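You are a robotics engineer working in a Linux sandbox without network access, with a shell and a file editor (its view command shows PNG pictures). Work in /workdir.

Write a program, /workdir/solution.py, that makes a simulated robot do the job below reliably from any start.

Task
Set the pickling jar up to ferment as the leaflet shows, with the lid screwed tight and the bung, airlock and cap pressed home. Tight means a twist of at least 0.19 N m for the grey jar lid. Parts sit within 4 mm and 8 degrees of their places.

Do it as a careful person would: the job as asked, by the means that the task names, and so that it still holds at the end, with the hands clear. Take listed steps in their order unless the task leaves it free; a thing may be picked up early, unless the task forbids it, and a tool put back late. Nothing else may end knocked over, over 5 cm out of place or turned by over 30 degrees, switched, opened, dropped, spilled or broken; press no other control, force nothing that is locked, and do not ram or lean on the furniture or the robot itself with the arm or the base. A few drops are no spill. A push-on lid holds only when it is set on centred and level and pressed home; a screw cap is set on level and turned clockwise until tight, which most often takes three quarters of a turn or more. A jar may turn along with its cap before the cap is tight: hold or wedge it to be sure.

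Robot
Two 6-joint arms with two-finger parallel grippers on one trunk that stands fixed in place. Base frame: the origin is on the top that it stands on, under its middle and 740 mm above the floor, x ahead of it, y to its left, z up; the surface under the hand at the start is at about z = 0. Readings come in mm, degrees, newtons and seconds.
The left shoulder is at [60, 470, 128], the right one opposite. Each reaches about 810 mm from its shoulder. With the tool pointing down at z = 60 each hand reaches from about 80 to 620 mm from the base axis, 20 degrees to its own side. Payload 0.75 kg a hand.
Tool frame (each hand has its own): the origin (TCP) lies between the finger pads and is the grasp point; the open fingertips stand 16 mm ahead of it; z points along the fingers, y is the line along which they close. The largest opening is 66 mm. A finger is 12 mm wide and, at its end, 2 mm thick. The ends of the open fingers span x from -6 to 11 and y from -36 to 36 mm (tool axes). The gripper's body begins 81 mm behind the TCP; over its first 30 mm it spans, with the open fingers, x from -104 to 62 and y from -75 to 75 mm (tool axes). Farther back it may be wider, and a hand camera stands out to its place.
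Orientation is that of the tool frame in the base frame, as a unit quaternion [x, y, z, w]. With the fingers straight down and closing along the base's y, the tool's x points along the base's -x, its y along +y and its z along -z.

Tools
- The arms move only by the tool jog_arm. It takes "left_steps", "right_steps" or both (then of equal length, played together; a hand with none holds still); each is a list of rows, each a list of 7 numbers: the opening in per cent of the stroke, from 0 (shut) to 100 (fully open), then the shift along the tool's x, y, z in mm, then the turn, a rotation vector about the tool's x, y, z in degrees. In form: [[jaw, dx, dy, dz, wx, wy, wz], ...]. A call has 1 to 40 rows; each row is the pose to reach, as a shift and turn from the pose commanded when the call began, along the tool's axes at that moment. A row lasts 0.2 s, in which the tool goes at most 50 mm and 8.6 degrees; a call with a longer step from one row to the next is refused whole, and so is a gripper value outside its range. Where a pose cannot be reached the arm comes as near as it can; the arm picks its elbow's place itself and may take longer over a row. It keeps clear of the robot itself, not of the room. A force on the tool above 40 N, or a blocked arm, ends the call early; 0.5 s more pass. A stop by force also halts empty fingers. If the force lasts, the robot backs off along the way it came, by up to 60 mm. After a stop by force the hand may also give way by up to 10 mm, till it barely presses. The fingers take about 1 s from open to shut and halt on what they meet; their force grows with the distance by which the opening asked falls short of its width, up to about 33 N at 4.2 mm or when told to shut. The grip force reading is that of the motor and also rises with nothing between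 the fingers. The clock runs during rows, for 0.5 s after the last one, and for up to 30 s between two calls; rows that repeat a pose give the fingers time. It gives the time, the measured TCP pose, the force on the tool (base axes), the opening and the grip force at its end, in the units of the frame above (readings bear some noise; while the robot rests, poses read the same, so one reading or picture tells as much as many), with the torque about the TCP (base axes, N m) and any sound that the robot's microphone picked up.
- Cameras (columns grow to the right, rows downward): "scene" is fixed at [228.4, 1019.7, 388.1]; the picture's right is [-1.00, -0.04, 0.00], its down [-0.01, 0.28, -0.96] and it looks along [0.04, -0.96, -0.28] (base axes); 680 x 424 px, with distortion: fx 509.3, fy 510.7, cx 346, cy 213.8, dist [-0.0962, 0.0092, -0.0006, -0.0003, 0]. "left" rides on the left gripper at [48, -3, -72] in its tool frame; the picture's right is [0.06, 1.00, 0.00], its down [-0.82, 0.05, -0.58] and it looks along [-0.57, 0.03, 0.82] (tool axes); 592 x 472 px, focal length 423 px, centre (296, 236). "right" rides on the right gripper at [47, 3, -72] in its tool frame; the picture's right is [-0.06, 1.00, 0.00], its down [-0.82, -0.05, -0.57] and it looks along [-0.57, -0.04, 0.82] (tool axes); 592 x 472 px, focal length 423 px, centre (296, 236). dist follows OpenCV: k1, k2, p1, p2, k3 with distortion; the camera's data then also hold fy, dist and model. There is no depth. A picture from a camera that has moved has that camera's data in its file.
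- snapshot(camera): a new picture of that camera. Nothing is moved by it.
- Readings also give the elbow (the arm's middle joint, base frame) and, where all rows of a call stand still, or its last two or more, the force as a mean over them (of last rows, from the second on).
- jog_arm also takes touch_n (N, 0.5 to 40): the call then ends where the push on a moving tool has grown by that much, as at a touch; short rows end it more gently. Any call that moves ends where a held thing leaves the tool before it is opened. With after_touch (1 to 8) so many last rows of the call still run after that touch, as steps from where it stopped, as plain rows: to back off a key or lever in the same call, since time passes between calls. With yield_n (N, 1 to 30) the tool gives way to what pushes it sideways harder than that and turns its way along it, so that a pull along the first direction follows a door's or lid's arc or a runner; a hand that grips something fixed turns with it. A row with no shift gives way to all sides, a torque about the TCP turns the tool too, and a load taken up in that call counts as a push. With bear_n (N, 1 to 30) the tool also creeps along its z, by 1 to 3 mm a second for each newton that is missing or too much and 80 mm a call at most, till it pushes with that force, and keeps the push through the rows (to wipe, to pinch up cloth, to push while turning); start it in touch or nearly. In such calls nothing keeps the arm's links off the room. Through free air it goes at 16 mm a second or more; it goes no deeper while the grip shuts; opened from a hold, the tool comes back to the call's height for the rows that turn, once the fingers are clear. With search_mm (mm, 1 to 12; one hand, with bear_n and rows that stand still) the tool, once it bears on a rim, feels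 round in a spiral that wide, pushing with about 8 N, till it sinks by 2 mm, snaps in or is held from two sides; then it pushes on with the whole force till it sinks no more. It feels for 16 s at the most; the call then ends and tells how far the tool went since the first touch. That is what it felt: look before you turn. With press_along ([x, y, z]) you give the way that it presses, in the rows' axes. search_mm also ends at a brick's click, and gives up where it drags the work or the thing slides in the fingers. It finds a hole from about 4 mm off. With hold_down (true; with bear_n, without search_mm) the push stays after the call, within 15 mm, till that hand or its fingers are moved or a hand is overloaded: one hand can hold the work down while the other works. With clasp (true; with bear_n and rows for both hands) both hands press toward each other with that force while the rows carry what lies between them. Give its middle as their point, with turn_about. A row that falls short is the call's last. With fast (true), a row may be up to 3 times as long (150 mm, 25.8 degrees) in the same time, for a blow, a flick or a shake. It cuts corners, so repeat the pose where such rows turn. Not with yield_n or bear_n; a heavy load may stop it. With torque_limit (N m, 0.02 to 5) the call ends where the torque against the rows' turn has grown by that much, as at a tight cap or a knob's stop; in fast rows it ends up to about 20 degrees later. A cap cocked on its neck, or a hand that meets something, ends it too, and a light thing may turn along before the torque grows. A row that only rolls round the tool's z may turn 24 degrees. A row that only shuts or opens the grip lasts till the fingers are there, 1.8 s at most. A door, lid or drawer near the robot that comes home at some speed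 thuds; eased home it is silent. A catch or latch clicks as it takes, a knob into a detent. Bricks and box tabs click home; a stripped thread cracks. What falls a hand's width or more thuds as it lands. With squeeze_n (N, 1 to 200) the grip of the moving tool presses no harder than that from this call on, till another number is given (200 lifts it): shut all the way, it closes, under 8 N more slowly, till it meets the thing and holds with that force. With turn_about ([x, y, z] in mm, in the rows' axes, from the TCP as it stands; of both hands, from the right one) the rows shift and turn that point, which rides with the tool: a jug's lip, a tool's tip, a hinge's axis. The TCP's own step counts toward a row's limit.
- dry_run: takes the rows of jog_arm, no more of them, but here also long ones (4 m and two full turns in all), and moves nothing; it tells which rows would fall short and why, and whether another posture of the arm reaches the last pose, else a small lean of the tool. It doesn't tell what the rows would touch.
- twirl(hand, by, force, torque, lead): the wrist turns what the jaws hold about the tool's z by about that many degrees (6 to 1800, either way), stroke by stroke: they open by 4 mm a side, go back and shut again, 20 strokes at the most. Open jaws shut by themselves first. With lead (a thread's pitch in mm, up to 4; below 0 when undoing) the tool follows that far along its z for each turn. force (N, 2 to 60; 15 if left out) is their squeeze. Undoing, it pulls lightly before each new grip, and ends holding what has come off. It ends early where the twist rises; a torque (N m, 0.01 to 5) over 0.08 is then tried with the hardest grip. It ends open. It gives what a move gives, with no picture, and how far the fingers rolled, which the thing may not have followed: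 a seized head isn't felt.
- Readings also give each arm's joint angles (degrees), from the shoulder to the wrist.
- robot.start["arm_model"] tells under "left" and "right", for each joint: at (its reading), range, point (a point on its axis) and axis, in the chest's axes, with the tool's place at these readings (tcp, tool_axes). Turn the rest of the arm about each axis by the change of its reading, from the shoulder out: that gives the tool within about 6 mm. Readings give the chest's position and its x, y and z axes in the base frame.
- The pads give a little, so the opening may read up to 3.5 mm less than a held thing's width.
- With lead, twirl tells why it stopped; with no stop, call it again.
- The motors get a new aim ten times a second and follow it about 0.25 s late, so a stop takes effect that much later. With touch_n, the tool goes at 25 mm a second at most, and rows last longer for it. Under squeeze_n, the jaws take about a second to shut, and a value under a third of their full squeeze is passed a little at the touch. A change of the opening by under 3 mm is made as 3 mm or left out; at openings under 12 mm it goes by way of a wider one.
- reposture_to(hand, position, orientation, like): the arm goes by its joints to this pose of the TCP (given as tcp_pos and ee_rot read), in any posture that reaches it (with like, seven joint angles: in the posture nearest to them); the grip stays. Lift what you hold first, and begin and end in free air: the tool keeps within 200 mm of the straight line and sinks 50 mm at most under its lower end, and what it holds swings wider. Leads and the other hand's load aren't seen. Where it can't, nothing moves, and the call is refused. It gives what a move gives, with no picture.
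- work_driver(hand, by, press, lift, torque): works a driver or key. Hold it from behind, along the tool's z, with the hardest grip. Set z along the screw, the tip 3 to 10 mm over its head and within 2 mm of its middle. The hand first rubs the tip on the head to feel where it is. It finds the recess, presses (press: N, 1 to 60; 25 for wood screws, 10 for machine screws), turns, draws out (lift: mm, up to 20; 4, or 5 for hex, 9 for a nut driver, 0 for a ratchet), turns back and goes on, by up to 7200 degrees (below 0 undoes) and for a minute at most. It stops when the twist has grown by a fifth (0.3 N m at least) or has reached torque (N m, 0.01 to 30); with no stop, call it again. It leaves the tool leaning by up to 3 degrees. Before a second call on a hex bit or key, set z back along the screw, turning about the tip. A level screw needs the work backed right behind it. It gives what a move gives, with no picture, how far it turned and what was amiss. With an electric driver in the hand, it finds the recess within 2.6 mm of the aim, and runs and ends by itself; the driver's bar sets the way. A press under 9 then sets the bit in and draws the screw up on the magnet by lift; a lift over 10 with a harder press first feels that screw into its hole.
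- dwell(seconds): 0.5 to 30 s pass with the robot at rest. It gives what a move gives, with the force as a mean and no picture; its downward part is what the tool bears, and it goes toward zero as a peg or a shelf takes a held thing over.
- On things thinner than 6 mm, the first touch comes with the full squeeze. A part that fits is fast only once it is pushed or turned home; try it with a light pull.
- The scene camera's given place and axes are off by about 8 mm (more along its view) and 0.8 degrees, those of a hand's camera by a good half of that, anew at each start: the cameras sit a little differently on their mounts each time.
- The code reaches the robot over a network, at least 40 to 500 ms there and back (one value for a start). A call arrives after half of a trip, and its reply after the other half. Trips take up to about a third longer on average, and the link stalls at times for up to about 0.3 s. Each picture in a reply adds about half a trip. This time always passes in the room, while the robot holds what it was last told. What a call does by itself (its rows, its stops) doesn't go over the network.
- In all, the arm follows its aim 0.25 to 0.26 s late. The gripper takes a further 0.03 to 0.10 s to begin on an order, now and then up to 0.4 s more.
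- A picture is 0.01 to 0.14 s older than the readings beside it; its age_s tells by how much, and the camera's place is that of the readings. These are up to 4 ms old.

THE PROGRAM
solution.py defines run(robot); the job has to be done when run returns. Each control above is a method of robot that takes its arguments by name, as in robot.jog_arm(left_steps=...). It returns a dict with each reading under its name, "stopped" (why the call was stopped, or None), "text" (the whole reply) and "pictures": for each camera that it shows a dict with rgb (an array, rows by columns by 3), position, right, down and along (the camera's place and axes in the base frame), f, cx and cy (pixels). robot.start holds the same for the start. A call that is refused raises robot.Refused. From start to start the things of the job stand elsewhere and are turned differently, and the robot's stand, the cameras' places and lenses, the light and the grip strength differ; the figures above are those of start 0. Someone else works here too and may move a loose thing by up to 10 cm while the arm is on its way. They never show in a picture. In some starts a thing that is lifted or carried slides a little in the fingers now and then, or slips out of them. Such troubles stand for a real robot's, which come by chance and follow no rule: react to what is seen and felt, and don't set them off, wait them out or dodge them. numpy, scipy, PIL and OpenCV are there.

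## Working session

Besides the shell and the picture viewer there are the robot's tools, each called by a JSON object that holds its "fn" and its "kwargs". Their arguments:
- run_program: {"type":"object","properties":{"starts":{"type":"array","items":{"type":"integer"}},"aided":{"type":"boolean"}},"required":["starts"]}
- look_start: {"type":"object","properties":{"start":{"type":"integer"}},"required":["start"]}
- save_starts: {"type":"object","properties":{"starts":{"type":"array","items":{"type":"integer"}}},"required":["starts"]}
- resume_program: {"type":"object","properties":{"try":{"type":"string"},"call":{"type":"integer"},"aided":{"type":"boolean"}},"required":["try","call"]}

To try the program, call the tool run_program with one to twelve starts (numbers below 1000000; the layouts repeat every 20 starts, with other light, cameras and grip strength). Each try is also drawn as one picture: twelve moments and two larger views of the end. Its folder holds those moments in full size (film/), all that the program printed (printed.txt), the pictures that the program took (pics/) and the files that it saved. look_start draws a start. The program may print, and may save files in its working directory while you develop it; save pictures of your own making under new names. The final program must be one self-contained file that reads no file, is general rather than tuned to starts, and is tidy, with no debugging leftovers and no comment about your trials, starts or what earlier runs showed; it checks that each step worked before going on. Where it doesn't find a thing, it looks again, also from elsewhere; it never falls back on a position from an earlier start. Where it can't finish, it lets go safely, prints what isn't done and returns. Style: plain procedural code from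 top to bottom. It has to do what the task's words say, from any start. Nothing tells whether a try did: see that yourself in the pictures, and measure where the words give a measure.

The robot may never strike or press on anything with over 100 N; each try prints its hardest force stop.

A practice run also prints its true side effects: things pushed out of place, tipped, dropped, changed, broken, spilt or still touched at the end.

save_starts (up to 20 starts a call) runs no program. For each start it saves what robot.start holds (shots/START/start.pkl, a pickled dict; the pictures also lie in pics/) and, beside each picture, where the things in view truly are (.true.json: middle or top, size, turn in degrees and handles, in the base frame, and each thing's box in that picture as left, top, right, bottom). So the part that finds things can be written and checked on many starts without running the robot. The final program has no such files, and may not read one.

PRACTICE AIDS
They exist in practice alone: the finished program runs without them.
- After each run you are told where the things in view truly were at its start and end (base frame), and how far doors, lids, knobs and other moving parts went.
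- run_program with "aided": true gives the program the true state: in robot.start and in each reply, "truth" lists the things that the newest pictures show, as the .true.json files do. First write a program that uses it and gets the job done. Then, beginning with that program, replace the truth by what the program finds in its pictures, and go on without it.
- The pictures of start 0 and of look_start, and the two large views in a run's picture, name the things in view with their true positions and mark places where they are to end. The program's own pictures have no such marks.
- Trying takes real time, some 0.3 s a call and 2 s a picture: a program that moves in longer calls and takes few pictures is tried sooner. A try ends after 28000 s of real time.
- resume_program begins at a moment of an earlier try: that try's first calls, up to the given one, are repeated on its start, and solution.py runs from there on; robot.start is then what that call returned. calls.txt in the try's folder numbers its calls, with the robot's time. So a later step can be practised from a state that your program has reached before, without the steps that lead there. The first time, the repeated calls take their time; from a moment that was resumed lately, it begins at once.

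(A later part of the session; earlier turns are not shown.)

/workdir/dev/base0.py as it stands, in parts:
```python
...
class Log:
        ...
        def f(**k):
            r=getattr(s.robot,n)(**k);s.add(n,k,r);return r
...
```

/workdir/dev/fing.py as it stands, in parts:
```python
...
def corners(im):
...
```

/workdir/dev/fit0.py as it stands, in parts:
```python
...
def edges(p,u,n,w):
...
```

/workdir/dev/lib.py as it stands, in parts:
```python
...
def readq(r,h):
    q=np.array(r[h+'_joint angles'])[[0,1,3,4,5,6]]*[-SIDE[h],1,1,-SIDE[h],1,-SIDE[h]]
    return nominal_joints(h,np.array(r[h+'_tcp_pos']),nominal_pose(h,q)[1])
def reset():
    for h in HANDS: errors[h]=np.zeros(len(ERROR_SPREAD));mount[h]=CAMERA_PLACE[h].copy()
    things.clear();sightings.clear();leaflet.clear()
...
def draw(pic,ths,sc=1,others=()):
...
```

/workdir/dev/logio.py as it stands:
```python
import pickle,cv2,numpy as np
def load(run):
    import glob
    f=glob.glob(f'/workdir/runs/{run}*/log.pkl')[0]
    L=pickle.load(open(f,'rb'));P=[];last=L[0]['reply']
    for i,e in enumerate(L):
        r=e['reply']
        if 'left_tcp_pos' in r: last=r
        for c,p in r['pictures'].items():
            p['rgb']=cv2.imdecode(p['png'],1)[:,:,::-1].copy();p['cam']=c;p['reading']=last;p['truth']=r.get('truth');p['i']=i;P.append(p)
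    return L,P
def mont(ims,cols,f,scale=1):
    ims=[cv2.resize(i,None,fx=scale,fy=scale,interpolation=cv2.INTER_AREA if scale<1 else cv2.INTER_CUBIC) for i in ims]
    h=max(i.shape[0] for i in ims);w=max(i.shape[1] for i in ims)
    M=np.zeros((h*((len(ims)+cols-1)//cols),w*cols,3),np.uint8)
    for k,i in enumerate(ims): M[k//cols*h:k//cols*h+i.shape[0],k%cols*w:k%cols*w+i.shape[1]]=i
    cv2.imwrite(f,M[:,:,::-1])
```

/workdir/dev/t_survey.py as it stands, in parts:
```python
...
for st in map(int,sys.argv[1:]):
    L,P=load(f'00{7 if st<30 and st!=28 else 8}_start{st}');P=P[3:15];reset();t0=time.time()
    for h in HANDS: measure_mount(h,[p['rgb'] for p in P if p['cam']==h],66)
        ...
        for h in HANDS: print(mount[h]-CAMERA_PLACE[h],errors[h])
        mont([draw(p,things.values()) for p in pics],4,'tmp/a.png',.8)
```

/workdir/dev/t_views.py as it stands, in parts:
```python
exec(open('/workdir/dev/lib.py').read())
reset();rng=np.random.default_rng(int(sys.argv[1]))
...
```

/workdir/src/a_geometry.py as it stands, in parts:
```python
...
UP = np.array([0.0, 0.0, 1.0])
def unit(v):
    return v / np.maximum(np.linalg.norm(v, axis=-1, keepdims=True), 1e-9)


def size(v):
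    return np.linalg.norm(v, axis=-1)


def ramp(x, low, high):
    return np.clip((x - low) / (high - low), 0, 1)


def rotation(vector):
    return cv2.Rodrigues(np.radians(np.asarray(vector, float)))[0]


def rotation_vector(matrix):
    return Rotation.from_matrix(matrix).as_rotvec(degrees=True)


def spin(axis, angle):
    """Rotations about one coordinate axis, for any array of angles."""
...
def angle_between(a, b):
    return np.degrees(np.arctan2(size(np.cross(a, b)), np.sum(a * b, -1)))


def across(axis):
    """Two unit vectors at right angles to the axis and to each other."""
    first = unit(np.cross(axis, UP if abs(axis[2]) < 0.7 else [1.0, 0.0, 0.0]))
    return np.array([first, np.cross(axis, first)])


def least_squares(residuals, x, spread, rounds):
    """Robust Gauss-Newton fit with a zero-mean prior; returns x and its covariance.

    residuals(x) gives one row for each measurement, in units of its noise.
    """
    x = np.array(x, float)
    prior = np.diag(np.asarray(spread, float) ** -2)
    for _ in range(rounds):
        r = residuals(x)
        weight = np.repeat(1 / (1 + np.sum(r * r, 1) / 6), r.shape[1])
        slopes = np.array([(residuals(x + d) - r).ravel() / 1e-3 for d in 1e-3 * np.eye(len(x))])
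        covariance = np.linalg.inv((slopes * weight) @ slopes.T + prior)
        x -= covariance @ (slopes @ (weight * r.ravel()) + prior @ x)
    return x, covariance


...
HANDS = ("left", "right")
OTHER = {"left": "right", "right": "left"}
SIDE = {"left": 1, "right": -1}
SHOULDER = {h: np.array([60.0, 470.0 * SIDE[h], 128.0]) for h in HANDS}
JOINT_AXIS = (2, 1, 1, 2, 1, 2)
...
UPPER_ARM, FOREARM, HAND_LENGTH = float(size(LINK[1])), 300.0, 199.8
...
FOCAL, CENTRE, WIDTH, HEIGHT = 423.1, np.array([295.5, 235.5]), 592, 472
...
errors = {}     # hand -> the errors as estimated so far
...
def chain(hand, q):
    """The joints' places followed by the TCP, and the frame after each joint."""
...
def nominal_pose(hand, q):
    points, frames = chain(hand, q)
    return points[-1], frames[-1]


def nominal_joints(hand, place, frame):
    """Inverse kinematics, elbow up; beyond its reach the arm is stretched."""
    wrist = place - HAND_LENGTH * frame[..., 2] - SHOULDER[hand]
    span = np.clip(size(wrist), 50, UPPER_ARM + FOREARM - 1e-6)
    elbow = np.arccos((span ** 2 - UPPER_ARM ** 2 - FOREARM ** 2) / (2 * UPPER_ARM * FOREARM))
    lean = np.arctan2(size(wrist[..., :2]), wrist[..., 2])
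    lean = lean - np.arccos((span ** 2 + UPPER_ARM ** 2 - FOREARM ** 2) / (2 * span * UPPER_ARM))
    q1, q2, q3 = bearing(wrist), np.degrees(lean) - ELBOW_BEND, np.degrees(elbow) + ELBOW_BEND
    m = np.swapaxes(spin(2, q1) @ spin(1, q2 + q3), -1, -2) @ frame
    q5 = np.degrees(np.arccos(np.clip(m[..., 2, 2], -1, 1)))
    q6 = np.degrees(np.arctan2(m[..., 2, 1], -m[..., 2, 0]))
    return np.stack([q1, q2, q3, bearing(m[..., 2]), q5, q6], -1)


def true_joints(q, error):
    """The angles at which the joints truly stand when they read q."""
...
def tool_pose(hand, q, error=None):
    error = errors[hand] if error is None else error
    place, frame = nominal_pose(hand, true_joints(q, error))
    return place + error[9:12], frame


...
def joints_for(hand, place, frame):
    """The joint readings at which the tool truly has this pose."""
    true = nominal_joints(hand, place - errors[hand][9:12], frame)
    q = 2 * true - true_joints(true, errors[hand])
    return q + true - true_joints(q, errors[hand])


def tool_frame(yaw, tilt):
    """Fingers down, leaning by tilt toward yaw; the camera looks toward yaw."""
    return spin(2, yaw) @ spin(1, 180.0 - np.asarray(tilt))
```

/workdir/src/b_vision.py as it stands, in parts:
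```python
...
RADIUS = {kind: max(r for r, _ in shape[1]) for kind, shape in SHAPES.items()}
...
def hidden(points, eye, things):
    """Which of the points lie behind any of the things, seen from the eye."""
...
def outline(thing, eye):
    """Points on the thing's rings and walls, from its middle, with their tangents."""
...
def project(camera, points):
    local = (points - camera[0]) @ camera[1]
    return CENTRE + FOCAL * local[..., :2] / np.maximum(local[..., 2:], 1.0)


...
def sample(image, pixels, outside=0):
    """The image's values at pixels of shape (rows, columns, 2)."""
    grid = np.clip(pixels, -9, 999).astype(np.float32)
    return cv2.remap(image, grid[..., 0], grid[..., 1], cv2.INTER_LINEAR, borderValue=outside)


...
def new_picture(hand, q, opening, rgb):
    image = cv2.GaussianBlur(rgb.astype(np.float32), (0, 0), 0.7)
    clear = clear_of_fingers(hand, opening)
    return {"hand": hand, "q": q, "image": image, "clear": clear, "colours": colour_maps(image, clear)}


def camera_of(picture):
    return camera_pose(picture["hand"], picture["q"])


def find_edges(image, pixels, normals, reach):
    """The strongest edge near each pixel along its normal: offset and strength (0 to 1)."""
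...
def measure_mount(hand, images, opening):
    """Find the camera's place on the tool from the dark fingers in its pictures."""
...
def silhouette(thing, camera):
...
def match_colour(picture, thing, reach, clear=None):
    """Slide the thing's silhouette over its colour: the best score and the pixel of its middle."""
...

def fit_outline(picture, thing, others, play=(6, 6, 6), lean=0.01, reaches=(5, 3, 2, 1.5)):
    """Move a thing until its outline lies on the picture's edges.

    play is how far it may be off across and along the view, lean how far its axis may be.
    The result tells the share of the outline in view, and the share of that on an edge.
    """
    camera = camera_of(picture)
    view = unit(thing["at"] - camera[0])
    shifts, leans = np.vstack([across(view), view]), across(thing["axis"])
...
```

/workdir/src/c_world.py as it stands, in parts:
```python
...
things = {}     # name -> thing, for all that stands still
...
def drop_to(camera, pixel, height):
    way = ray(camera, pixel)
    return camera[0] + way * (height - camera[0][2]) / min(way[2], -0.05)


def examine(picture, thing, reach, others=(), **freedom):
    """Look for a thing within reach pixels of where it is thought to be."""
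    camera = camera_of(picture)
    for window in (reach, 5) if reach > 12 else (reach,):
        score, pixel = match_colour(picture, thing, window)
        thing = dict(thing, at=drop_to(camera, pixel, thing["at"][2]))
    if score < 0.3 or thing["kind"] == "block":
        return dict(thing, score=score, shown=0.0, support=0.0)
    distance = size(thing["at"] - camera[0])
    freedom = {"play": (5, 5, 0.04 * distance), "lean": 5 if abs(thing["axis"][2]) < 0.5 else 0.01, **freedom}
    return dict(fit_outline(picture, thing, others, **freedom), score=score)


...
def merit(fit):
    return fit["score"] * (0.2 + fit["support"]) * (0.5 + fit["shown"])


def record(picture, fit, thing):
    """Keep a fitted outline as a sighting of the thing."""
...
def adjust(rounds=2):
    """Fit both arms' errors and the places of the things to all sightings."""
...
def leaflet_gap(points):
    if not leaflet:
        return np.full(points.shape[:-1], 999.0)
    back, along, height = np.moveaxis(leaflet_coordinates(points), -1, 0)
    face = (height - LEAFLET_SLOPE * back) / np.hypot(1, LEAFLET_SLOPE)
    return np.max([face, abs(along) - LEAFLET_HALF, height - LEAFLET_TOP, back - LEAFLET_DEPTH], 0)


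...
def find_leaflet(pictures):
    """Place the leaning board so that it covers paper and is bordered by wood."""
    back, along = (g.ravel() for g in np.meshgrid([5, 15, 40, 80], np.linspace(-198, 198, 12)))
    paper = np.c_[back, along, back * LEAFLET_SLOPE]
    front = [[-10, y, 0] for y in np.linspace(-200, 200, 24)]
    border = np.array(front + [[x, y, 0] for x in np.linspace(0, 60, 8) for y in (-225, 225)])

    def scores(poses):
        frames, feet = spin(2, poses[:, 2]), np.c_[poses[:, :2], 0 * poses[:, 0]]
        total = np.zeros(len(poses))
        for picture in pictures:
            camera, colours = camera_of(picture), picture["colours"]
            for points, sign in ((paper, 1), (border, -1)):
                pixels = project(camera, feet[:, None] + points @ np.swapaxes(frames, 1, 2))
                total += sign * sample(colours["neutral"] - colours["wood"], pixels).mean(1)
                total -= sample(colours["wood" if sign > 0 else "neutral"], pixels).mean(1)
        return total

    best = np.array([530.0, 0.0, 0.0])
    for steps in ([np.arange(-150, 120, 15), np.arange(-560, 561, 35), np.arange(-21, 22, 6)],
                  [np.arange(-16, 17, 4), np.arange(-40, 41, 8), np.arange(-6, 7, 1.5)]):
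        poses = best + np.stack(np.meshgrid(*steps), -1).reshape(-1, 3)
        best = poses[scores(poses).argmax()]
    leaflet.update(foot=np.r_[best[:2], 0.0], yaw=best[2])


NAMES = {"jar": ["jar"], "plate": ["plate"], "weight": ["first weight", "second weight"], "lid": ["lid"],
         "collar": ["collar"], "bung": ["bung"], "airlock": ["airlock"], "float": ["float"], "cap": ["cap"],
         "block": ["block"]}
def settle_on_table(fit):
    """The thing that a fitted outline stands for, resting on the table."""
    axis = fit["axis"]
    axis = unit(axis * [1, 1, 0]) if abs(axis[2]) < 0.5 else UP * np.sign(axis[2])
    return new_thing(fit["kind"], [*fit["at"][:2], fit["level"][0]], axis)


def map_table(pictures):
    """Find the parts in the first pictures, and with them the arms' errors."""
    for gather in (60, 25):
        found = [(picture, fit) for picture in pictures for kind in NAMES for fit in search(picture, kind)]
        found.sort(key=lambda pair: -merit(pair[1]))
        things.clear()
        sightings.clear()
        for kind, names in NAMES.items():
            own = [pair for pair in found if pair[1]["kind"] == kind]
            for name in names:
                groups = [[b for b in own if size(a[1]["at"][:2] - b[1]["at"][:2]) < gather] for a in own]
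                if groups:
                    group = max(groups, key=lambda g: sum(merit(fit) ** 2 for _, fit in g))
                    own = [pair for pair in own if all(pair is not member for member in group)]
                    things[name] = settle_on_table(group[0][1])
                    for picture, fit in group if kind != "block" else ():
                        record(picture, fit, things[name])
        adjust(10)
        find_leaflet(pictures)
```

```bash
cd /workdir/src; df -h /workdir | tail -1; du -sh ../runs; ls ../runs/008_start36 ../runs/008_start36/pics | head -20
python3 - <<'E'
import re
s=open('a_geometry.py').read()
s=s.replace('''def nominal_joints(hand, place, frame):
    """Inverse kinematics, elbow up; beyond its reach the arm is stretched."""
    wrist = place - HAND_LENGTH * frame[..., 2] - SHOULDER[hand]
    span = np.clip(size(wrist), 50, UPPER_ARM + FOREARM - 1e-6)''','''def nominal_joints(hand, place, frame, longest=UPPER_ARM + FOREARM - 1e-6):
    """Inverse kinematics, elbow up; the wrist stays within longest of the shoulder."""
    wrist = place - HAND_LENGTH * frame[..., 2] - SHOULDER[hand]
    span = np.clip(size(wrist), 50, longest)''')
s=s.replace('''def least_squares(''','''def swing(a, b):
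    """The smallest rotation that takes direction a to direction b."""
    return rotation(unit(np.cross(a, b)) * angle_between(a, b))


def least_squares(''')
open('a_geometry.py','w').write(s)
s=open('c_world.py').read()
a=s.index('    def scores(poses):');b=s.index('    best = np.array([530.0')
s=s[:a]+'''    def scores(poses):
        frames, feet = spin(2, poses[:, 2]), np.c_[poses[:, :2], 0 * poses[:, 0]]
        shares = []
        for points in (paper, border):
            places = feet[:, None] + points @ np.swapaxes(frames, 1, 2)
            views = [(picture["colours"], project(camera_of(picture), places)) for picture in pictures]
            wood, white = (sum(sample(maps[name], pixels) for maps, pixels in views) for name in ("wood", "neutral"))
            shares.append([np.mean(count / (wood + white + 0.3), 1) for count in (wood, white)])
        return shares[0][1] - 5 * shares[0][0] + shares[1][0] - 3 * shares[1][1]

'''+s[b:]
open('c_world.py','w').write(s)
E
cat > d_clearance.py <<'E'
# ----------------------------------------------------------------- clearance

# What a kind takes up, as tubes: inner radius, outer radius, bottom, top.
BULK = {kind: [(-99, RADIUS[kind], 0, TALL[kind])] for kind in SHAPES}
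BULK.update(jar=[(-99, 60, 0, 88), (40, 57, 88, 102), (40, 44, 102, 126)], block=[(-99, 46, 0, 32)],
            plate=[(-99, 38, 0, 4), (-99, 6.5, 0, 36)], lid=[(-99, 48, 0, 20), (-99, 22, 0, 50)],
            airlock=[(16.5, 18, 18, 74), (-99, 5, 0, 62)])

# The hand as balls (x, y, z, radius), with a margin; fingers are given by one of them, shut.
FINGER_BALLS = np.array([(x * side, y, z, r) for side in (-1, 1) for x, y, z, r in [
    (4, 1, 15, 1), (6, 3, 6, 3), (8, 5, -6, 5), (11, 8, -20, 7), (15, 11, -38, 11), (15, 13, -60, 15)]], float)
BODY_BALLS = np.array([(0, y, -92, 26) for y in (-62, -30, 0, 30, 62)] + [
    (50, 0, -77, 20), (28, 0, -86, 16), (-80, 0, -120, 44), (-40, 0, -125, 30), (0, 0, -130, 40), (0, 0, -170, 40),
    (0, 0, -205, 42)], float)
POLE = np.linspace([-10, 0, 80], [-200, 0, 560], 14)
JOINT_LOW, JOINT_HIGH = np.array([-170, -95, 14, -165, 12, -170]), np.array([170, 66, 170, 165, 122, 170])
LONGEST_SPAN = 598

held = {}       # hand -> the thing that it holds, in its tool frame


def in_world(hand, q, part):
    place, frame = tool_pose(hand, q)
    return dict(part, at=place + frame @ part["at"], axis=frame @ part["axis"])


def in_tool(hand, q, thing):
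    place, frame = tool_pose(hand, q)
    return dict(thing, at=(thing["at"] - place) @ frame, axis=thing["axis"] @ frame)


def part_balls(part):
    """Balls that cover a held part."""
    r, half = RADIUS[part["kind"]], TALL[part["kind"]] / 2
    phase = np.arange(10) * np.pi / 5
    ring = (r - 5) * np.c_[np.cos(phase), np.sin(phase)] @ across(part["axis"])
    return np.array([[*(part["at"] + spoke + z * part["axis"]), 7] for z in (5 - half, half - 5) for spoke in ring])


def arm_balls(hand, q, opening, part=None):
    """Centres and radii of the balls that stand for hand, load and arm at the joint angles q."""
    fingers = [(FINGER_BALLS + [0, opening / 2, 0, 0]) * [1, side, 1, 1] for side in (-1, 1)]
    local = np.vstack(fingers + [BODY_BALLS] + ([part_balls(part)] if part else []))
    points, frames = chain(hand, true_joints(q, errors[hand]))
    centres = points[-1][..., None, :] + local[:, :3] @ np.swapaxes(frames[-1], -1, -2)
    links = [points[i] + (points[j] - points[i]) * t for i, j in ((1, 2), (2, 4)) for t in np.arange(0.3, 1.01, 0.14)]
    centres = np.concatenate([centres, np.stack(links, -2)], -2) + errors[hand][9:12]
    return centres, np.r_[local[:, 3], [38] * len(links)]


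def tube_gap(points, base, axis, tubes):
    offsets = points - base
    z = offsets @ axis
    r = np.sqrt(np.maximum(np.sum(offsets ** 2, -1) - z * z, 0))
    gaps = []
    for inner, outer, bottom, top in tubes:
        side, end = np.maximum(inner - r, r - outer), np.maximum(bottom - z, z - top)
        gaps.append(np.hypot(np.maximum(side, 0), np.maximum(end, 0)) + np.minimum(np.maximum(side, end), 0))
    return np.min(gaps, 0)


def thing_gap(points, thing):
    return tube_gap(points, thing["at"] - thing["axis"] * TALL[thing["kind"]] / 2, thing["axis"], BULK[thing["kind"]])


def room_gap(points, skip=()):
    """How far the points are from the furniture, the robot's feet and the things."""
    gaps = [leaflet_gap(points), 735 - points[..., 0], tube_gap(points, np.zeros(3), UP, [(-99, 55, 0, 110)]),
            size(points[..., None, :] - POLE).min(-1) - 28]
    gaps += [tube_gap(points, SHOULDER[h] * [1, 1, 0], UP, [(-99, 108, 0, 22), (-99, 70, 0, 100)]) for h in HANDS]
    gaps += [thing_gap(points, thing) for name, thing in things.items() if name not in skip]
    return np.min(gaps, 0)


def clearance(hand, q, opening, part=None, skip=(), other=None):
    """The least gap between the arm and its surroundings; other is the other arm's joint angles."""
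    centres, radii = arm_balls(hand, q, opening, part)
    gap = np.minimum(room_gap(centres, skip), centres[..., 2] + 20 * (radii < 6)) - radii
    if other is not None:
        theirs, their_radii = arm_balls(OTHER[hand], other, 66)
        theirs, their_radii = theirs[their_radii > 6], their_radii[their_radii > 6]
        gap = np.minimum(gap, (size(centres[..., None, :] - theirs) - their_radii).min(-1) - radii - 15)
    return gap.min(-1)


def strain(hand, q):
    """How awkward a posture is: 0 when easy, infinite when out of range."""
    span = size(chain(hand, q)[0][4] - SHOULDER[hand])
    cost = 2 * ramp(span, 560, LONGEST_SPAN) ** 2 + (q[..., 3] / 60) ** 2 + 2 * ramp(-q[..., 4], -40, -12)
    cost = cost + ramp(q[..., 4], 110, 122) + ramp(abs(q[..., 5]), 140, 170)
    return np.where((span < LONGEST_SPAN) & np.all((q > JOINT_LOW) & (q < JOINT_HIGH), -1), cost, np.inf)


E
cat > e_motion.py <<'E'
# -------------------------------------------------------------------- motion

# The joints are soft and have friction: each stops short of its aim by a lag that
# depends on the way it came, and gives way to a load by its stiffness (N m per degree).
TYPICAL_LAG = np.array([0.16, 0.8, 0.42, 0.15, 0.25, 0.2])
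STIFFNESS = np.radians([43, 265, 227, 10.4, 37, 10.4])
FULL_OPENING = 66.0

link = {}       # the robot and its latest reply
aim = {}        # hand -> the joint angles that it was last told
jaw = {}        # hand -> the opening that it was last told, in mm
lag = {}        # hand -> the lag of each joint going down and going up


class Trouble(Exception):
    """A step did not go as it should."""


def joints(hand):
    """The arm's joint readings, refined by the finer reading of the TCP's place."""
    reply, mirror = link["reply"], -SIDE[hand]
    q = np.array(reply[hand + "_joint angles"])[[0, 1, 3, 4, 5, 6]] * [mirror, 1, 1, mirror, 1, mirror]
    fine = nominal_joints(hand, np.array(reply[hand + "_tcp_pos"]), nominal_pose(hand, q)[1])
    return fine if abs(fine - q).max() < 0.5 else q


def opening(hand):
    return link["reply"][hand + "_opening"]


def take_aim(hand):
    """Give the arm a known aim where it stands, since rows count from the last aim."""
    q, mirror = joints(hand), -SIDE[hand]
    place, frame = nominal_pose(hand, q)
    like = np.insert(q * [mirror, 1, 1, mirror, 1, mirror], 2, 0)
    aim[hand] = q
    try:
        link["reply"] = link["robot"].reposture_to(hand=hand, position=place.tolist(), like=like.tolist(),
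                                                   orientation=Rotation.from_matrix(frame).as_quat().tolist())
    except link["robot"].Refused:
        pass


def send(aims, **options):
    """Play rows of joint aims, for one hand or both; tells why the robot stopped, if it did."""
    count, done = max(len(path) for path in aims.values()), 0
    aims = {hand: np.array(path)[np.minimum(np.arange(count), len(path) - 1)] for hand, path in aims.items()}
    while done < count:
        rows, length = {}, 40
        for hand, path in aims.items():
            origin, axes = nominal_pose(hand, aim[hand])
            places, frames = nominal_pose(hand, path[done:done + 40])
            turns = rotation_vector(axes.T @ frames)
            rows[hand] = np.c_[np.full(len(turns), 100 * jaw[hand] / FULL_OPENING), (places - origin) @ axes, turns]
            length = min(length, np.argmax(np.r_[size(turns) > 160, True]))
        link["reply"] = link["robot"].jog_arm(**{h + "_steps": rows[h][:length].tolist() for h in rows}, **options)
        done += length
        for hand, path in aims.items():
            aim[hand] = joints(hand) if link["reply"]["stopped"] else path[done - 1]
        if link["reply"]["stopped"]:
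            return link["reply"]["stopped"]


def paced(hand, corners, pace):
    """Rows along a joint-space polyline, easing in and out; pace 1 is the travelling speed."""
    fine = np.vstack([corners[0]] + [np.linspace(a, b, 21)[1:] for a, b in zip(corners, corners[1:])])
    places, frames = nominal_pose(hand, fine)
    turns = size(rotation_vector(np.swapaxes(frames[:-1], 1, 2) @ frames[1:]))
    effort = np.max([size(np.diff(places, axis=0)) / 32, turns / 6.8, abs(np.diff(fine, axis=0)).max(1) / 9], 0)
    effort = np.r_[0, np.cumsum(effort / pace + 1e-9)]
    count = int(np.ceil(effort[-1] + 1.5)) if effort[-1] > 0.5 else 1
    steps = np.minimum(np.minimum(np.arange(1, count + 1), np.arange(count, 0, -1)), 2)
    marks = np.cumsum(steps) / steps.sum() * effort[-1]
    return np.array([np.interp(marks, effort, fine[:, j]) for j in range(6)]).T


def leading(hand, path):
    """Aims that lead each joint along the path by its lag."""
    last = joints(hand)
    lead, aims = np.clip(aim[hand] - last, -2 * TYPICAL_LAG, 2 * TYPICAL_LAG), []
    for q in path:
        moving = abs(q - last) > 0.03
        wanted = np.where(q > last, np.maximum(lead, lag[hand][1]), np.minimum(lead, lag[hand][0]))
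        lead, last = np.where(moving, wanted, lead), np.where(moving, q, last)
        aims.append(q + lead)
    return np.array(aims)


def follow(paths, pace=1.0):
    """Move one hand or both through free air along joint-space corners."""
    before = {hand: joints(hand) for hand in paths}
    rows = {hand: paced(hand, [before[hand], *corners], pace) for hand, corners in paths.items()}
    stopped = send({hand: leading(hand, path) for hand, path in rows.items()})
    if stopped:
        for hand in paths:
            take_aim(hand)
        raise Trouble(f"the move was stopped ({stopped})")
    for hand, path in rows.items():
        q = joints(hand)
        last = q - np.vstack([before[hand], path])[-min(3, len(path) + 1)]
        slack = np.clip(aim[hand] - q, -2 * TYPICAL_LAG, 2 * TYPICAL_LAG)
        for way, moved in enumerate((last < -0.15, last > 0.15)):
            lag[hand][way, moved] += 0.4 * (slack - lag[hand][way])[moved]


def jacobian(hand, q, point):
    """How a point in the tool frame shifts (mm) and how the tool turns for a degree of each joint."""
    points, frames = chain(hand, true_joints(q, errors[hand]))
    tip = points[-1] + frames[-1] @ point
    axes = np.array([frames[j][:, JOINT_AXIS[j]] for j in range(6)])
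    return np.vstack([np.radians(np.cross(axes, tip - np.array(points[:6]))).T, axes.T])


def trim(hand, goal, point, tolerance, tries=4):
    """Nudge the joints, the freer ones first, till the point is at its goal.

    tolerance is what may remain across (mm), in height (mm) and in angle.
    """
    scale = np.repeat(tolerance, [2, 1, 3])[:, None] * np.array([[1], [1], [1], [1], [1], [3]])
    for _ in range(tries):
        q = joints(hand)
        slopes = jacobian(hand, q, point) / scale
        miss = slopes @ (goal - q)
        if max(size(miss[:2]), abs(miss[2]), size(miss[3:])) < 1:
            return
        free = np.ones(6, bool)
        for _ in range(2):
            used = slopes * free
            step = np.linalg.solve(used.T @ used + np.diag(TYPICAL_LAG * 3), used.T @ miss)
            free &= abs(step) > 0.12 * TYPICAL_LAG + 0.02
        follow({hand: [q + step * free]})


def line(hand, start, goal):
    """Joint-space corners that keep the tool on a straight line."""
    (a, first), (b, second) = tool_pose(hand, start), tool_pose(hand, goal)
    turn = rotation_vector(second @ first.T)
    shares = np.linspace(0, 1, int(size(b - a) / 15) + 2)[1:-1]
    return [joints_for(hand, a + (b - a) * t, rotation(turn * t) @ first) for t in shares] + [goal]


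def raised(hand, q, height, inward):
    """The posture q with the hand lifted to a height and drawn toward the shoulder."""
    place, frame = nominal_pose(hand, q)
    place = place + unit((SHOULDER[hand] - place) * [1, 1, 0]) * inward + UP * max(height - place[2], 0)
    lifted = nominal_joints(hand, place, frame, LONGEST_SPAN - 8)
    return np.clip(lifted + 360 * np.round((q - lifted) / 360), JOINT_LOW, JOINT_HIGH)


def route(hand, goal):
    """Corners of a short way to the goal that keeps clear of everything."""
    start, other = joints(hand), joints(OTHER[hand])

    def gaps(q):
        return clearance(hand, q, max(opening(hand), jaw[hand]), held.get(hand), other=other)

    ends = gaps(np.array([start, goal]))
    low = min(nominal_pose(hand, q)[0][2] for q in (start, goal))
    ways = [[goal]] + [[raised(hand, start, low + rise, first), raised(hand, goal, low + rise, second), goal]
                       for first, second in ((0, 0), (0, 70), (70, 0), (70, 70), (150, 150))
                       for rise in range(0, 281, 40)]
    ways.sort(key=lambda way: len(paced(hand, [start, *way], 1.0)))
    best, best_way = -np.inf, None
    for way in ways:
        path = paced(hand, [start, *way], 0.5)
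        places = nominal_pose(hand, path)[0]
        wanted = np.minimum(ends[0] - 3 + 0.3 * size(places - places[0]), ends[1] - 3 + 0.3 * size(places - places[-1]))
        spare = np.min(gaps(path) - np.minimum(wanted, 28))
        if spare > 0:
            return way
        if spare > best:
            best, best_way = spare, way
    if best < -14:
        raise Trouble("there is no clear way")
    return best_way


def travel(hand, goal):
    if abs(goal - joints(hand)).max() > 1.5:
        follow({hand: route(hand, goal)})


def set_jaw(hand, width, **options):
    jaw[hand] = float(np.clip(width, 0, FULL_OPENING))
    if send({hand: [aim[hand]] * 2}, **options):
        take_aim(hand)


def give(hand, q, point, force):
    """How far beyond q the joints must be aimed to push on a point with this force."""
    return np.degrees(jacobian(hand, q, point)[:3].T @ force) / 1000 / STIFFNESS


def rest_posture(hand):
    return joints_for(hand, np.array([290.0, 430.0 * SIDE[hand], 300.0]), tool_frame(-70.0 * SIDE[hand], 0))


E
cat > f_looking.py <<'E'
# ------------------------------------------------------------------- looking

# Views that cover the table, for the left hand: x, y, yaw, tilt.  The right hand mirrors them.
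SURVEY = [(320, 200, -175, -15), (265, 185, -110, 0), (365, 175, -65, 5), (235, 335, -5, -10), (200, 270, 20, -5),
          (305, 170, 110, -15)]
SECOND_SURVEY = [(250, 330, 150, -10), (340, 330, -20, -15), (330, 160, -10, 12), (340, 150, -120, 5),
                 (190, 190, -60, -12), (230, 170, -150, -15)]

fitted = []     # names of the parts that are on the jar, from the bottom up


def survey_posture(hand, view):
    x, y, yaw, tilt = view
    return joints_for(hand, np.array([x, y * SIDE[hand], 290.0]), tool_frame(yaw * SIDE[hand], tilt))


def snapshot(hand):
    return link["robot"].snapshot(camera=hand)["pictures"][hand]["rgb"]


def in_view(picture, thing):
    camera = camera_of(picture)
    depth = ((thing["at"] - camera[0]) @ camera[1])[2]
    reach = FOCAL * RADIUS[thing["kind"]] / max(depth, 1)
    return 40 < depth < 650 and np.all(abs(project(camera, thing["at"]) - CENTRE) < CENTRE + 0.5 * reach)


def unobstructed(picture, thing, others):
    """The picture with everything masked that stands in front of the thing."""
    camera, clear = camera_of(picture), picture["clear"].copy()
    way = thing["at"] - camera[0]
    for other in others:
        offset = other["at"] - camera[0]
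        if 0 < offset @ unit(way) < size(way) and size(np.cross(offset, unit(way))) < 130:
            clear *= 1 - cv2.dilate(silhouette(other, camera), np.ones((5, 5), np.uint8))
    return clear


def feel_for_part(picture):
    """Measure how the held part lies in the hand."""
    hand, q = picture["hand"], picture["q"]
    part = in_world(hand, q, held[hand])
    frame = tool_pose(hand, q)[1]
    fit = fit_outline(picture, part, (), play=(3, 3, 3), lean=4, reaches=(12, 8, 5, 3, 2, 1.5))
    for shift, lean in ((4, 0), (8, 0), (-4, 0), (0, 10), (0, -10), (4, 20), (4, -20)):
        if fit["support"] < 0.7:
            guess = dict(part, at=part["at"] + shift * frame[:, 2], axis=rotation(lean * frame[:, 1]) @ part["axis"])
            tried = fit_outline(picture, guess, (), play=(3, 3, 3), lean=4, reaches=(12, 8, 5, 3, 2, 1.5))
            fit = max(fit, tried, key=lambda f: f["support"])
    if fit["support"] > 0.4:
        held[hand] = in_tool(hand, q, fit)
    return fit


def look(hand):
    """Take a picture and bring all that it shows up to date; it lists the things that were seen."""
    picture = new_picture(hand, joints(hand), opening(hand), snapshot(hand))
    picture["seen"] = {}
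    if hand in held:
        picture["part"] = feel_for_part(picture)
    carried = [in_world(h, joints(h), part) for h, part in held.items()]
    for name, thing in things.items():
        if name != "block" and in_view(picture, thing):
            others = [other for other in things.values() if other is not thing and other["kind"] != "block"] + carried
            if name in fitted:
                fit = dict(fit_outline(picture, thing, others, play=(2, 2, 4), reaches=(5, 3, 2, 1.5)), score=1.0)
            else:
                fit = examine(picture, thing, 12, others)
            picture.setdefault("fits", {})[name] = fit
            if fit["score"] > 0.4 and fit["shown"] > 0.25 and fit["support"] > 0.5:
                picture["seen"][name] = fit
                record(picture, fit, thing)
    adjust()
    return picture


def survey():
    """Look over the table with both hands, and find the parts."""
    shots = [(hand, joints(hand), link["reply"]["pictures"][hand]["rgb"]) for hand in HANDS]
    for hand in HANDS:
        take_aim(hand)
    for views in (SURVEY, SECOND_SURVEY):
        for view in views:
            follow({hand: [survey_posture(hand, view)] for hand in HANDS})
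            shots += [(hand, joints(hand), snapshot(hand)) for hand in HANDS]
        for hand in HANDS:
            measure_mount(hand, [rgb for own, _, rgb in shots if own == hand], opening(hand))
        map_table([new_picture(hand, q, opening(hand), rgb) for hand, q, rgb in shots])
        if all(name in things for names in NAMES.values() for name in names):
            return


E
python3 - <<'E'
s=open('c_world.py').read()
s=s.replace('''        score, pixel = match_colour(picture, thing, window)
''','''        score, pixel = match_colour(picture, thing, window, unobstructed(picture, thing, others))
''')
open('c_world.py','w').write(s)
E
cd ..; python3 dev/t_survey.py 20 21 22 23 24 25 26 27 28 29 > tmp/o1 & python3 dev/t_survey.py 30 31 32 33 34 35 36 37 38 39 > tmp/o2; wait; cat tmp/o1 tmp/o2
```

```text
/dev/vda        252G  2.1G   80G   3% /
532M	../runs
../runs/008_start36:
calls.txt
film
film.png
log.pkl
pics
printed.txt
solution.py

../runs/008_start36/pics:
000_left.json
000_left.png
000_right.json
000_right.png
000_scene.json
000_scene.png
004_left.json
004_left.png
005_right.json
005_right.png
20 miss [] n 33 res [ 0.7  1.4 22.1] off [ 1. -4.] err [1.4 1.4 1.8 0.6 0.9 1.  1.9 0.3 0.7 2.1]  yaw -1 leaf [ 2. -2.] -2 13s
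21 miss [] n 38 res [ 0.7  1.8 15. ] off [ 0. -4.] err [0.3 0.4 1.2 0.4 0.4 0.3 0.3 0.5 0.9 0.7]  yaw 89 leaf [-1. -8.] 1 17s
22 miss [] n 29 res [ 0.7  1.2 26.5] off [-8. -4.] err [0.7 0.4 1.8 0.8 0.9 0.4 1.7 1.4 0.8 1.4]  yaw 92 leaf [-24.   8.] 2 11s
23 miss [] n 19 res [ 0.6  2.3 14.5] off [-9. -1.] err [1.7 1.3 1.7 3.1 2.2 3.7 0.8 2.2 3.  0.9]  yaw 92 leaf [-16.   5.] 1 18s
24 miss [] n 37 res [ 0.5  1.9 10.1] off [-2.  3.] err [0.7 1.2 0.3 1.  0.2 0.3 0.1 0.4 0.4 0.8]  yaw -92 leaf [-5.  0.] 1 14s
25 miss [] n 36 res [ 0.7  2.7 24.7] off [-3. -0.] err [1.6 0.3 0.7 0.9 0.5 0.8 0.8 0.2 1.9 0.8]  yaw 92 leaf [-8. -6.] 2 13s
26 miss [] n 31 res [0.6 1.  7.7] off [4. 4.] err [0.3 0.2 1.  0.4 1.  0.5 0.5 0.3 0.3 0.4]  yaw 90 leaf [-4. 12.] 2 11s
27 miss ['block'] n 38 res [ 0.6  1.9 18.2] off [-9. -2.] err [1.  0.8 0.5 0.5 0.6 0.2 0.8 0.9 1.1 1.6]  yaw 94 leaf [-13.  -5.] 3 14s
28 miss [] n 27 res [0.4 1.1 2.4] off [-5. -2.] err [1.7 0.8 1.1 0.8 0.6 1.  0.7 2.5 0.8 1.8]  yaw 91 leaf [-15.  13.] 1 10s
29 miss [] n 29 res [ 0.6  4.3 20.5] off [ 3. -8.] err [0.9 2.1 1.5 1.7 3.  0.6 0.8 1.6 0.8 2. ]  yaw 89 leaf [ 8. -9.] -1 10s
30 miss [] n 34 res [0.8 1.3 2.6] off [ 2. -3.] err [1.4 0.8 0.4 0.3 0.3 0.8 0.4 1.3 0.9 0.5]  yaw 88 leaf [2. 3.] 0 13s
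31 miss [] n 34 res [ 0.6  1.5 16.2] off [-4.  1.] err [1.2 0.1 1.  0.8 0.8 0.8 1.4 0.3 0.4 0.5]  yaw 90 leaf [-5.  0.] 0 13s
32 miss [] n 36 res [ 0.8  1.1 24.5] off [5. 0.] err [1.6 1.1 1.9 1.1 1.  1.9 2.5 1.6 0.5 1.9]  yaw 89 leaf [5. 0.] -1 12s
33 miss [] n 35 res [0.7 1.7 2.7] off [7. 0.] err [0.8 0.9 0.6 1.7 0.5 1.8 2.  1.3 2.4 1.1]  yaw 91 leaf [-1.  7.] 0 15s
34 miss [] n 34 res [ 0.6  1.2 25.1] off [ 0. -6.] err [0.9 0.9 1.3 1.3 0.8 0.6 0.8 0.3 1.5 0.5]  yaw 89 leaf [-0. -6.] 1 11s
35 miss [] n 30 res [ 0.4  6.2 15.9] off [-1. -4.] err [1.4 0.7 0.4 1.1 1.3 0.9 0.4 0.8 1.4 1.2]  yaw 90 leaf [-7. -4.] 0 12s
36 miss ['plate'] n 35 res [ 0.6  0.9 34.5] off [ 1. -6.] err [1.  1.5 1.7 1.6 2.3 0.3 2.4 0.9 2.3]  yaw 88 leaf [ 3. -8.] 0 11s
37 miss [] n 34 res [0.4 0.7 2.6] off [-5.  3.] err [0.8 0.1 0.8 0.7 1.1 0.  0.2 0.6 0.2 1.4]  yaw 90 leaf [-8. 10.] 0 13s
38 miss [] n 35 res [ 0.6  1.1 14.4] off [-4. -7.] err [0.7 1.7 1.5 0.6 1.5 1.7 3.5 1.3 0.9 2.3]  yaw -89 leaf [-11. -12.] 2 15s
39 miss [] n 29 res [0.5 0.9 1.4] off [1. 4.] err [3.8 0.3 1.6 0.6 0.4 0.3 1.5 1.7 2.3 1.8]  yaw 91 leaf [6. 8.] 0 13s
```

```bash
cd /workdir; cat > dev/t_out.py <<'E'
exec(open('/workdir/dev/lib.py').read())
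ims=[]
rec0=record
def record(p,f,t): rec0(p,f,t);sightings[-1].update(pic=p,fit=f)
for st in map(int,sys.argv[1:]):
    L,P=load(f'00{7 if st<30 and st!=28 else 8}_start{st}');P=P[3:15];reset()
    for h in HANDS: measure_mount(h,[p['rgb'] for p in P if p['cam']==h],66)
    pics=[new_picture(p['cam'],readq(p['reading'],p['cam']),66,p['rgb']) for p in P]
    map_table(pics);r=size(adjust())
    for s,e in zip([s for h in HANDS for s in sightings if s['hand']==h],r):
        f=s['fit']
        if e>4 or f['kind']=='airlock':
            u=project(camera_of(s['pic']),f['at']).astype(int)*2;im=np.pad(draw(s['pic'],[f],2),((110,110),(110,110),(0,0)))[u[1]:u[1]+220,u[0]:u[0]+220].copy()
            cv2.putText(im,f"{st} {e:.0f} {f['score']:.2f} {f['support']:.2f} {f['shown']:.2f}",(2,14),0,.5,(255,255,255));ims.append(im)
mont(ims,8,'tmp/a.png')
E
python3 dev/t_out.py 20 24 38 22 32 29 35
```

```text
(no output)
```

View /workdir/tmp/a.png

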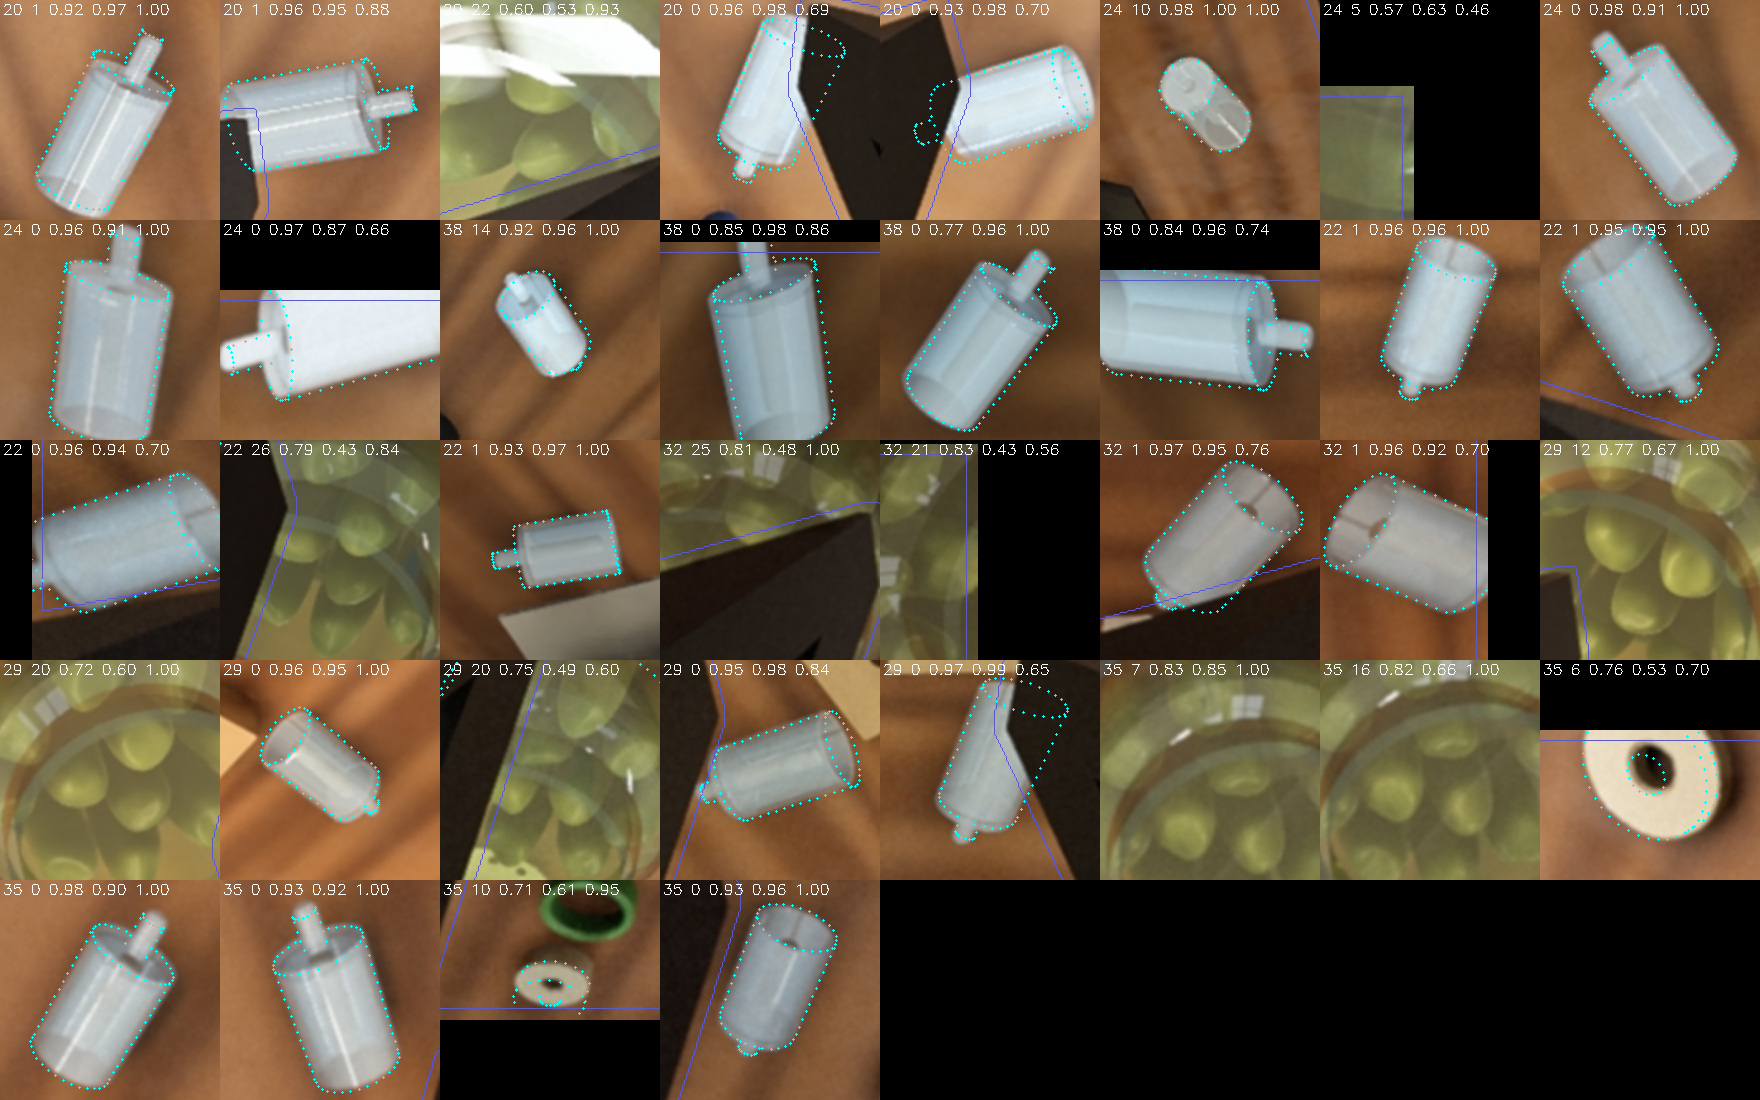

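```bash
cd /workdir/src; python3 - <<'E'
s=open('b_vision.py').read()
a=s.index('def fit_outline(');
s=s[:a]+'''def visible_outline(picture, camera, thing, others):
    """The outline points that the picture shows: offsets, pixels, normals, and their share of all."""
    offsets, tangents = outline(thing, camera[0])
    facing = ~hidden(thing["at"] + offsets, camera[0], [thing])
    pixels = project(camera, thing["at"] + offsets)
    used = facing & (sample(picture["clear"], pixels[None])[0] > 0.9)
    used[used] = ~hidden(thing["at"] + offsets[used], camera[0], others)
    normals = unit(project(camera, thing["at"] + offsets + 0.1 * tangents) - pixels)[:, ::-1] * [-1, 1]
    return offsets[used], pixels[used], normals[used], used.sum() / max(facing.sum(), 1)


def match_edges(picture, thing, others, reach):
    """The shift, within reach pixels, that lays the thing's outline best on the picture's edges."""
    _, pixels, normals, _ = visible_outline(picture, camera_of(picture), thing, others)
    if len(pixels) < 12:
        return np.zeros(2)
    steps = np.arange(-reach, reach + 0.1, 1.5)
    shifts = np.stack(np.meshgrid(steps, steps), -1).reshape(-1, 2)
    before, after = (sample(picture["image"], pixels + shifts[:, None] + k * normals) for k in (-1.5, 1.5))
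    contrast = size(after - before) / np.sqrt((after + before).mean(-1) + 16)
    score = np.mean(np.minimum(contrast, 3) * sample(picture["clear"], pixels + shifts[:, None]), 1)
    return shifts[np.argmax(score * (1 - 0.1 * (size(shifts) / reach) ** 2))]


def fit_outline(picture, thing, others, play=(6, 6, 6), lean=0.01, reaches=(5, 3, 2, 1.5)):
    """Move a thing until its outline lies on the picture's edges.

    play is how far it may be off across and along the view, lean how far its axis may be.
    The result tells the share of the outline in view, and the share of that on an edge.
    """
    camera = camera_of(picture)
    view = unit(thing["at"] - camera[0])
    shifts, leans = np.vstack([across(view), view]), across(thing["axis"])
    x = np.zeros(5)
    for reach in reaches:
        turn = rotation(x[3:] @ leans)
        fit = dict(thing, at=thing["at"] + x[:3] @ shifts, axis=turn @ thing["axis"])
        offsets, pixels, normals, shown = visible_outline(picture, camera, fit, others)
        if len(pixels) < 12:
            return dict(thing, shown=0.0, support=0.0)
        offset, strength = find_edges(picture["image"], pixels, normals, reach)
        target, upright = pixels + normals * offset[:, None], offsets @ turn

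        def misses(y):
            points = thing["at"] + y[:3] @ shifts + upright @ rotation(y[3:] @ leans).T
            return np.sum((project(camera, points) - target) * normals, 1)

        weight = np.sqrt(strength) * 5 / reach
        x, covariance = least_squares(lambda y: (misses(y) * weight)[:, None], x, [*play, lean, lean], 3)
    near = abs(misses(x)) < 0.7 + FOCAL * 0.15 / size(thing["at"] - camera[0])
    return dict(thing, at=thing["at"] + x[:3] @ shifts, axis=rotation(x[3:] @ leans) @ thing["axis"], shown=shown,
                covariance=6 * shifts.T @ covariance[:3, :3] @ shifts, support=np.mean(near * ramp(strength, 0, 0.4)))


'''
open('b_vision.py','w').write(s)
s=open('c_world.py').read()
s=s.replace('''    distance = size(thing["at"] - camera[0])
''','''    distance = size(thing["at"] - camera[0])
    slide = match_edges(picture, thing, others, 7 + 0.12 * FOCAL * RADIUS[thing["kind"]] / distance)
    thing = dict(thing, at=drop_to(camera, pixel + slide, thing["at"][2]))
''')
s=s.replace('''                    things[name] = settle_on_table(group[0][1])
''','''                    things[name] = settle_on_table(max((fit for _, fit in group), key=lambda f: merit(f) / f["range"]))
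''')
s=s.replace('''return dict(thing, score=score, shown=0.0, support=0.0)''','''return dict(thing, score=score, shown=0.0, support=0.0, range=1.0)''')
s=s.replace('''others, **freedom), score=score)''','''others, **freedom), score=score, range=distance)''')
open('c_world.py','w').write(s)
E
cd ..; sed -i "s/if e>4 or f\['kind'\]=='airlock':/if e>3 or f['support']<.7:/; s/u=project(camera_of(s\['pic'\]),f\['at'\]).astype(int)\*2;im=np.pad(draw(s\['pic'\],\[f\],2)/k=1 if f['kind']=='jar' else 2;u=np.clip(project(camera_of(s['pic']),f['at']).astype(int),0,[591,471])*k;im=np.pad(draw(s['pic'],[f],k)/" dev/t_out.py; python3 dev/t_out.py 20 24 38 22 32 29 35 36 25 34
```

```text
(no output)
```

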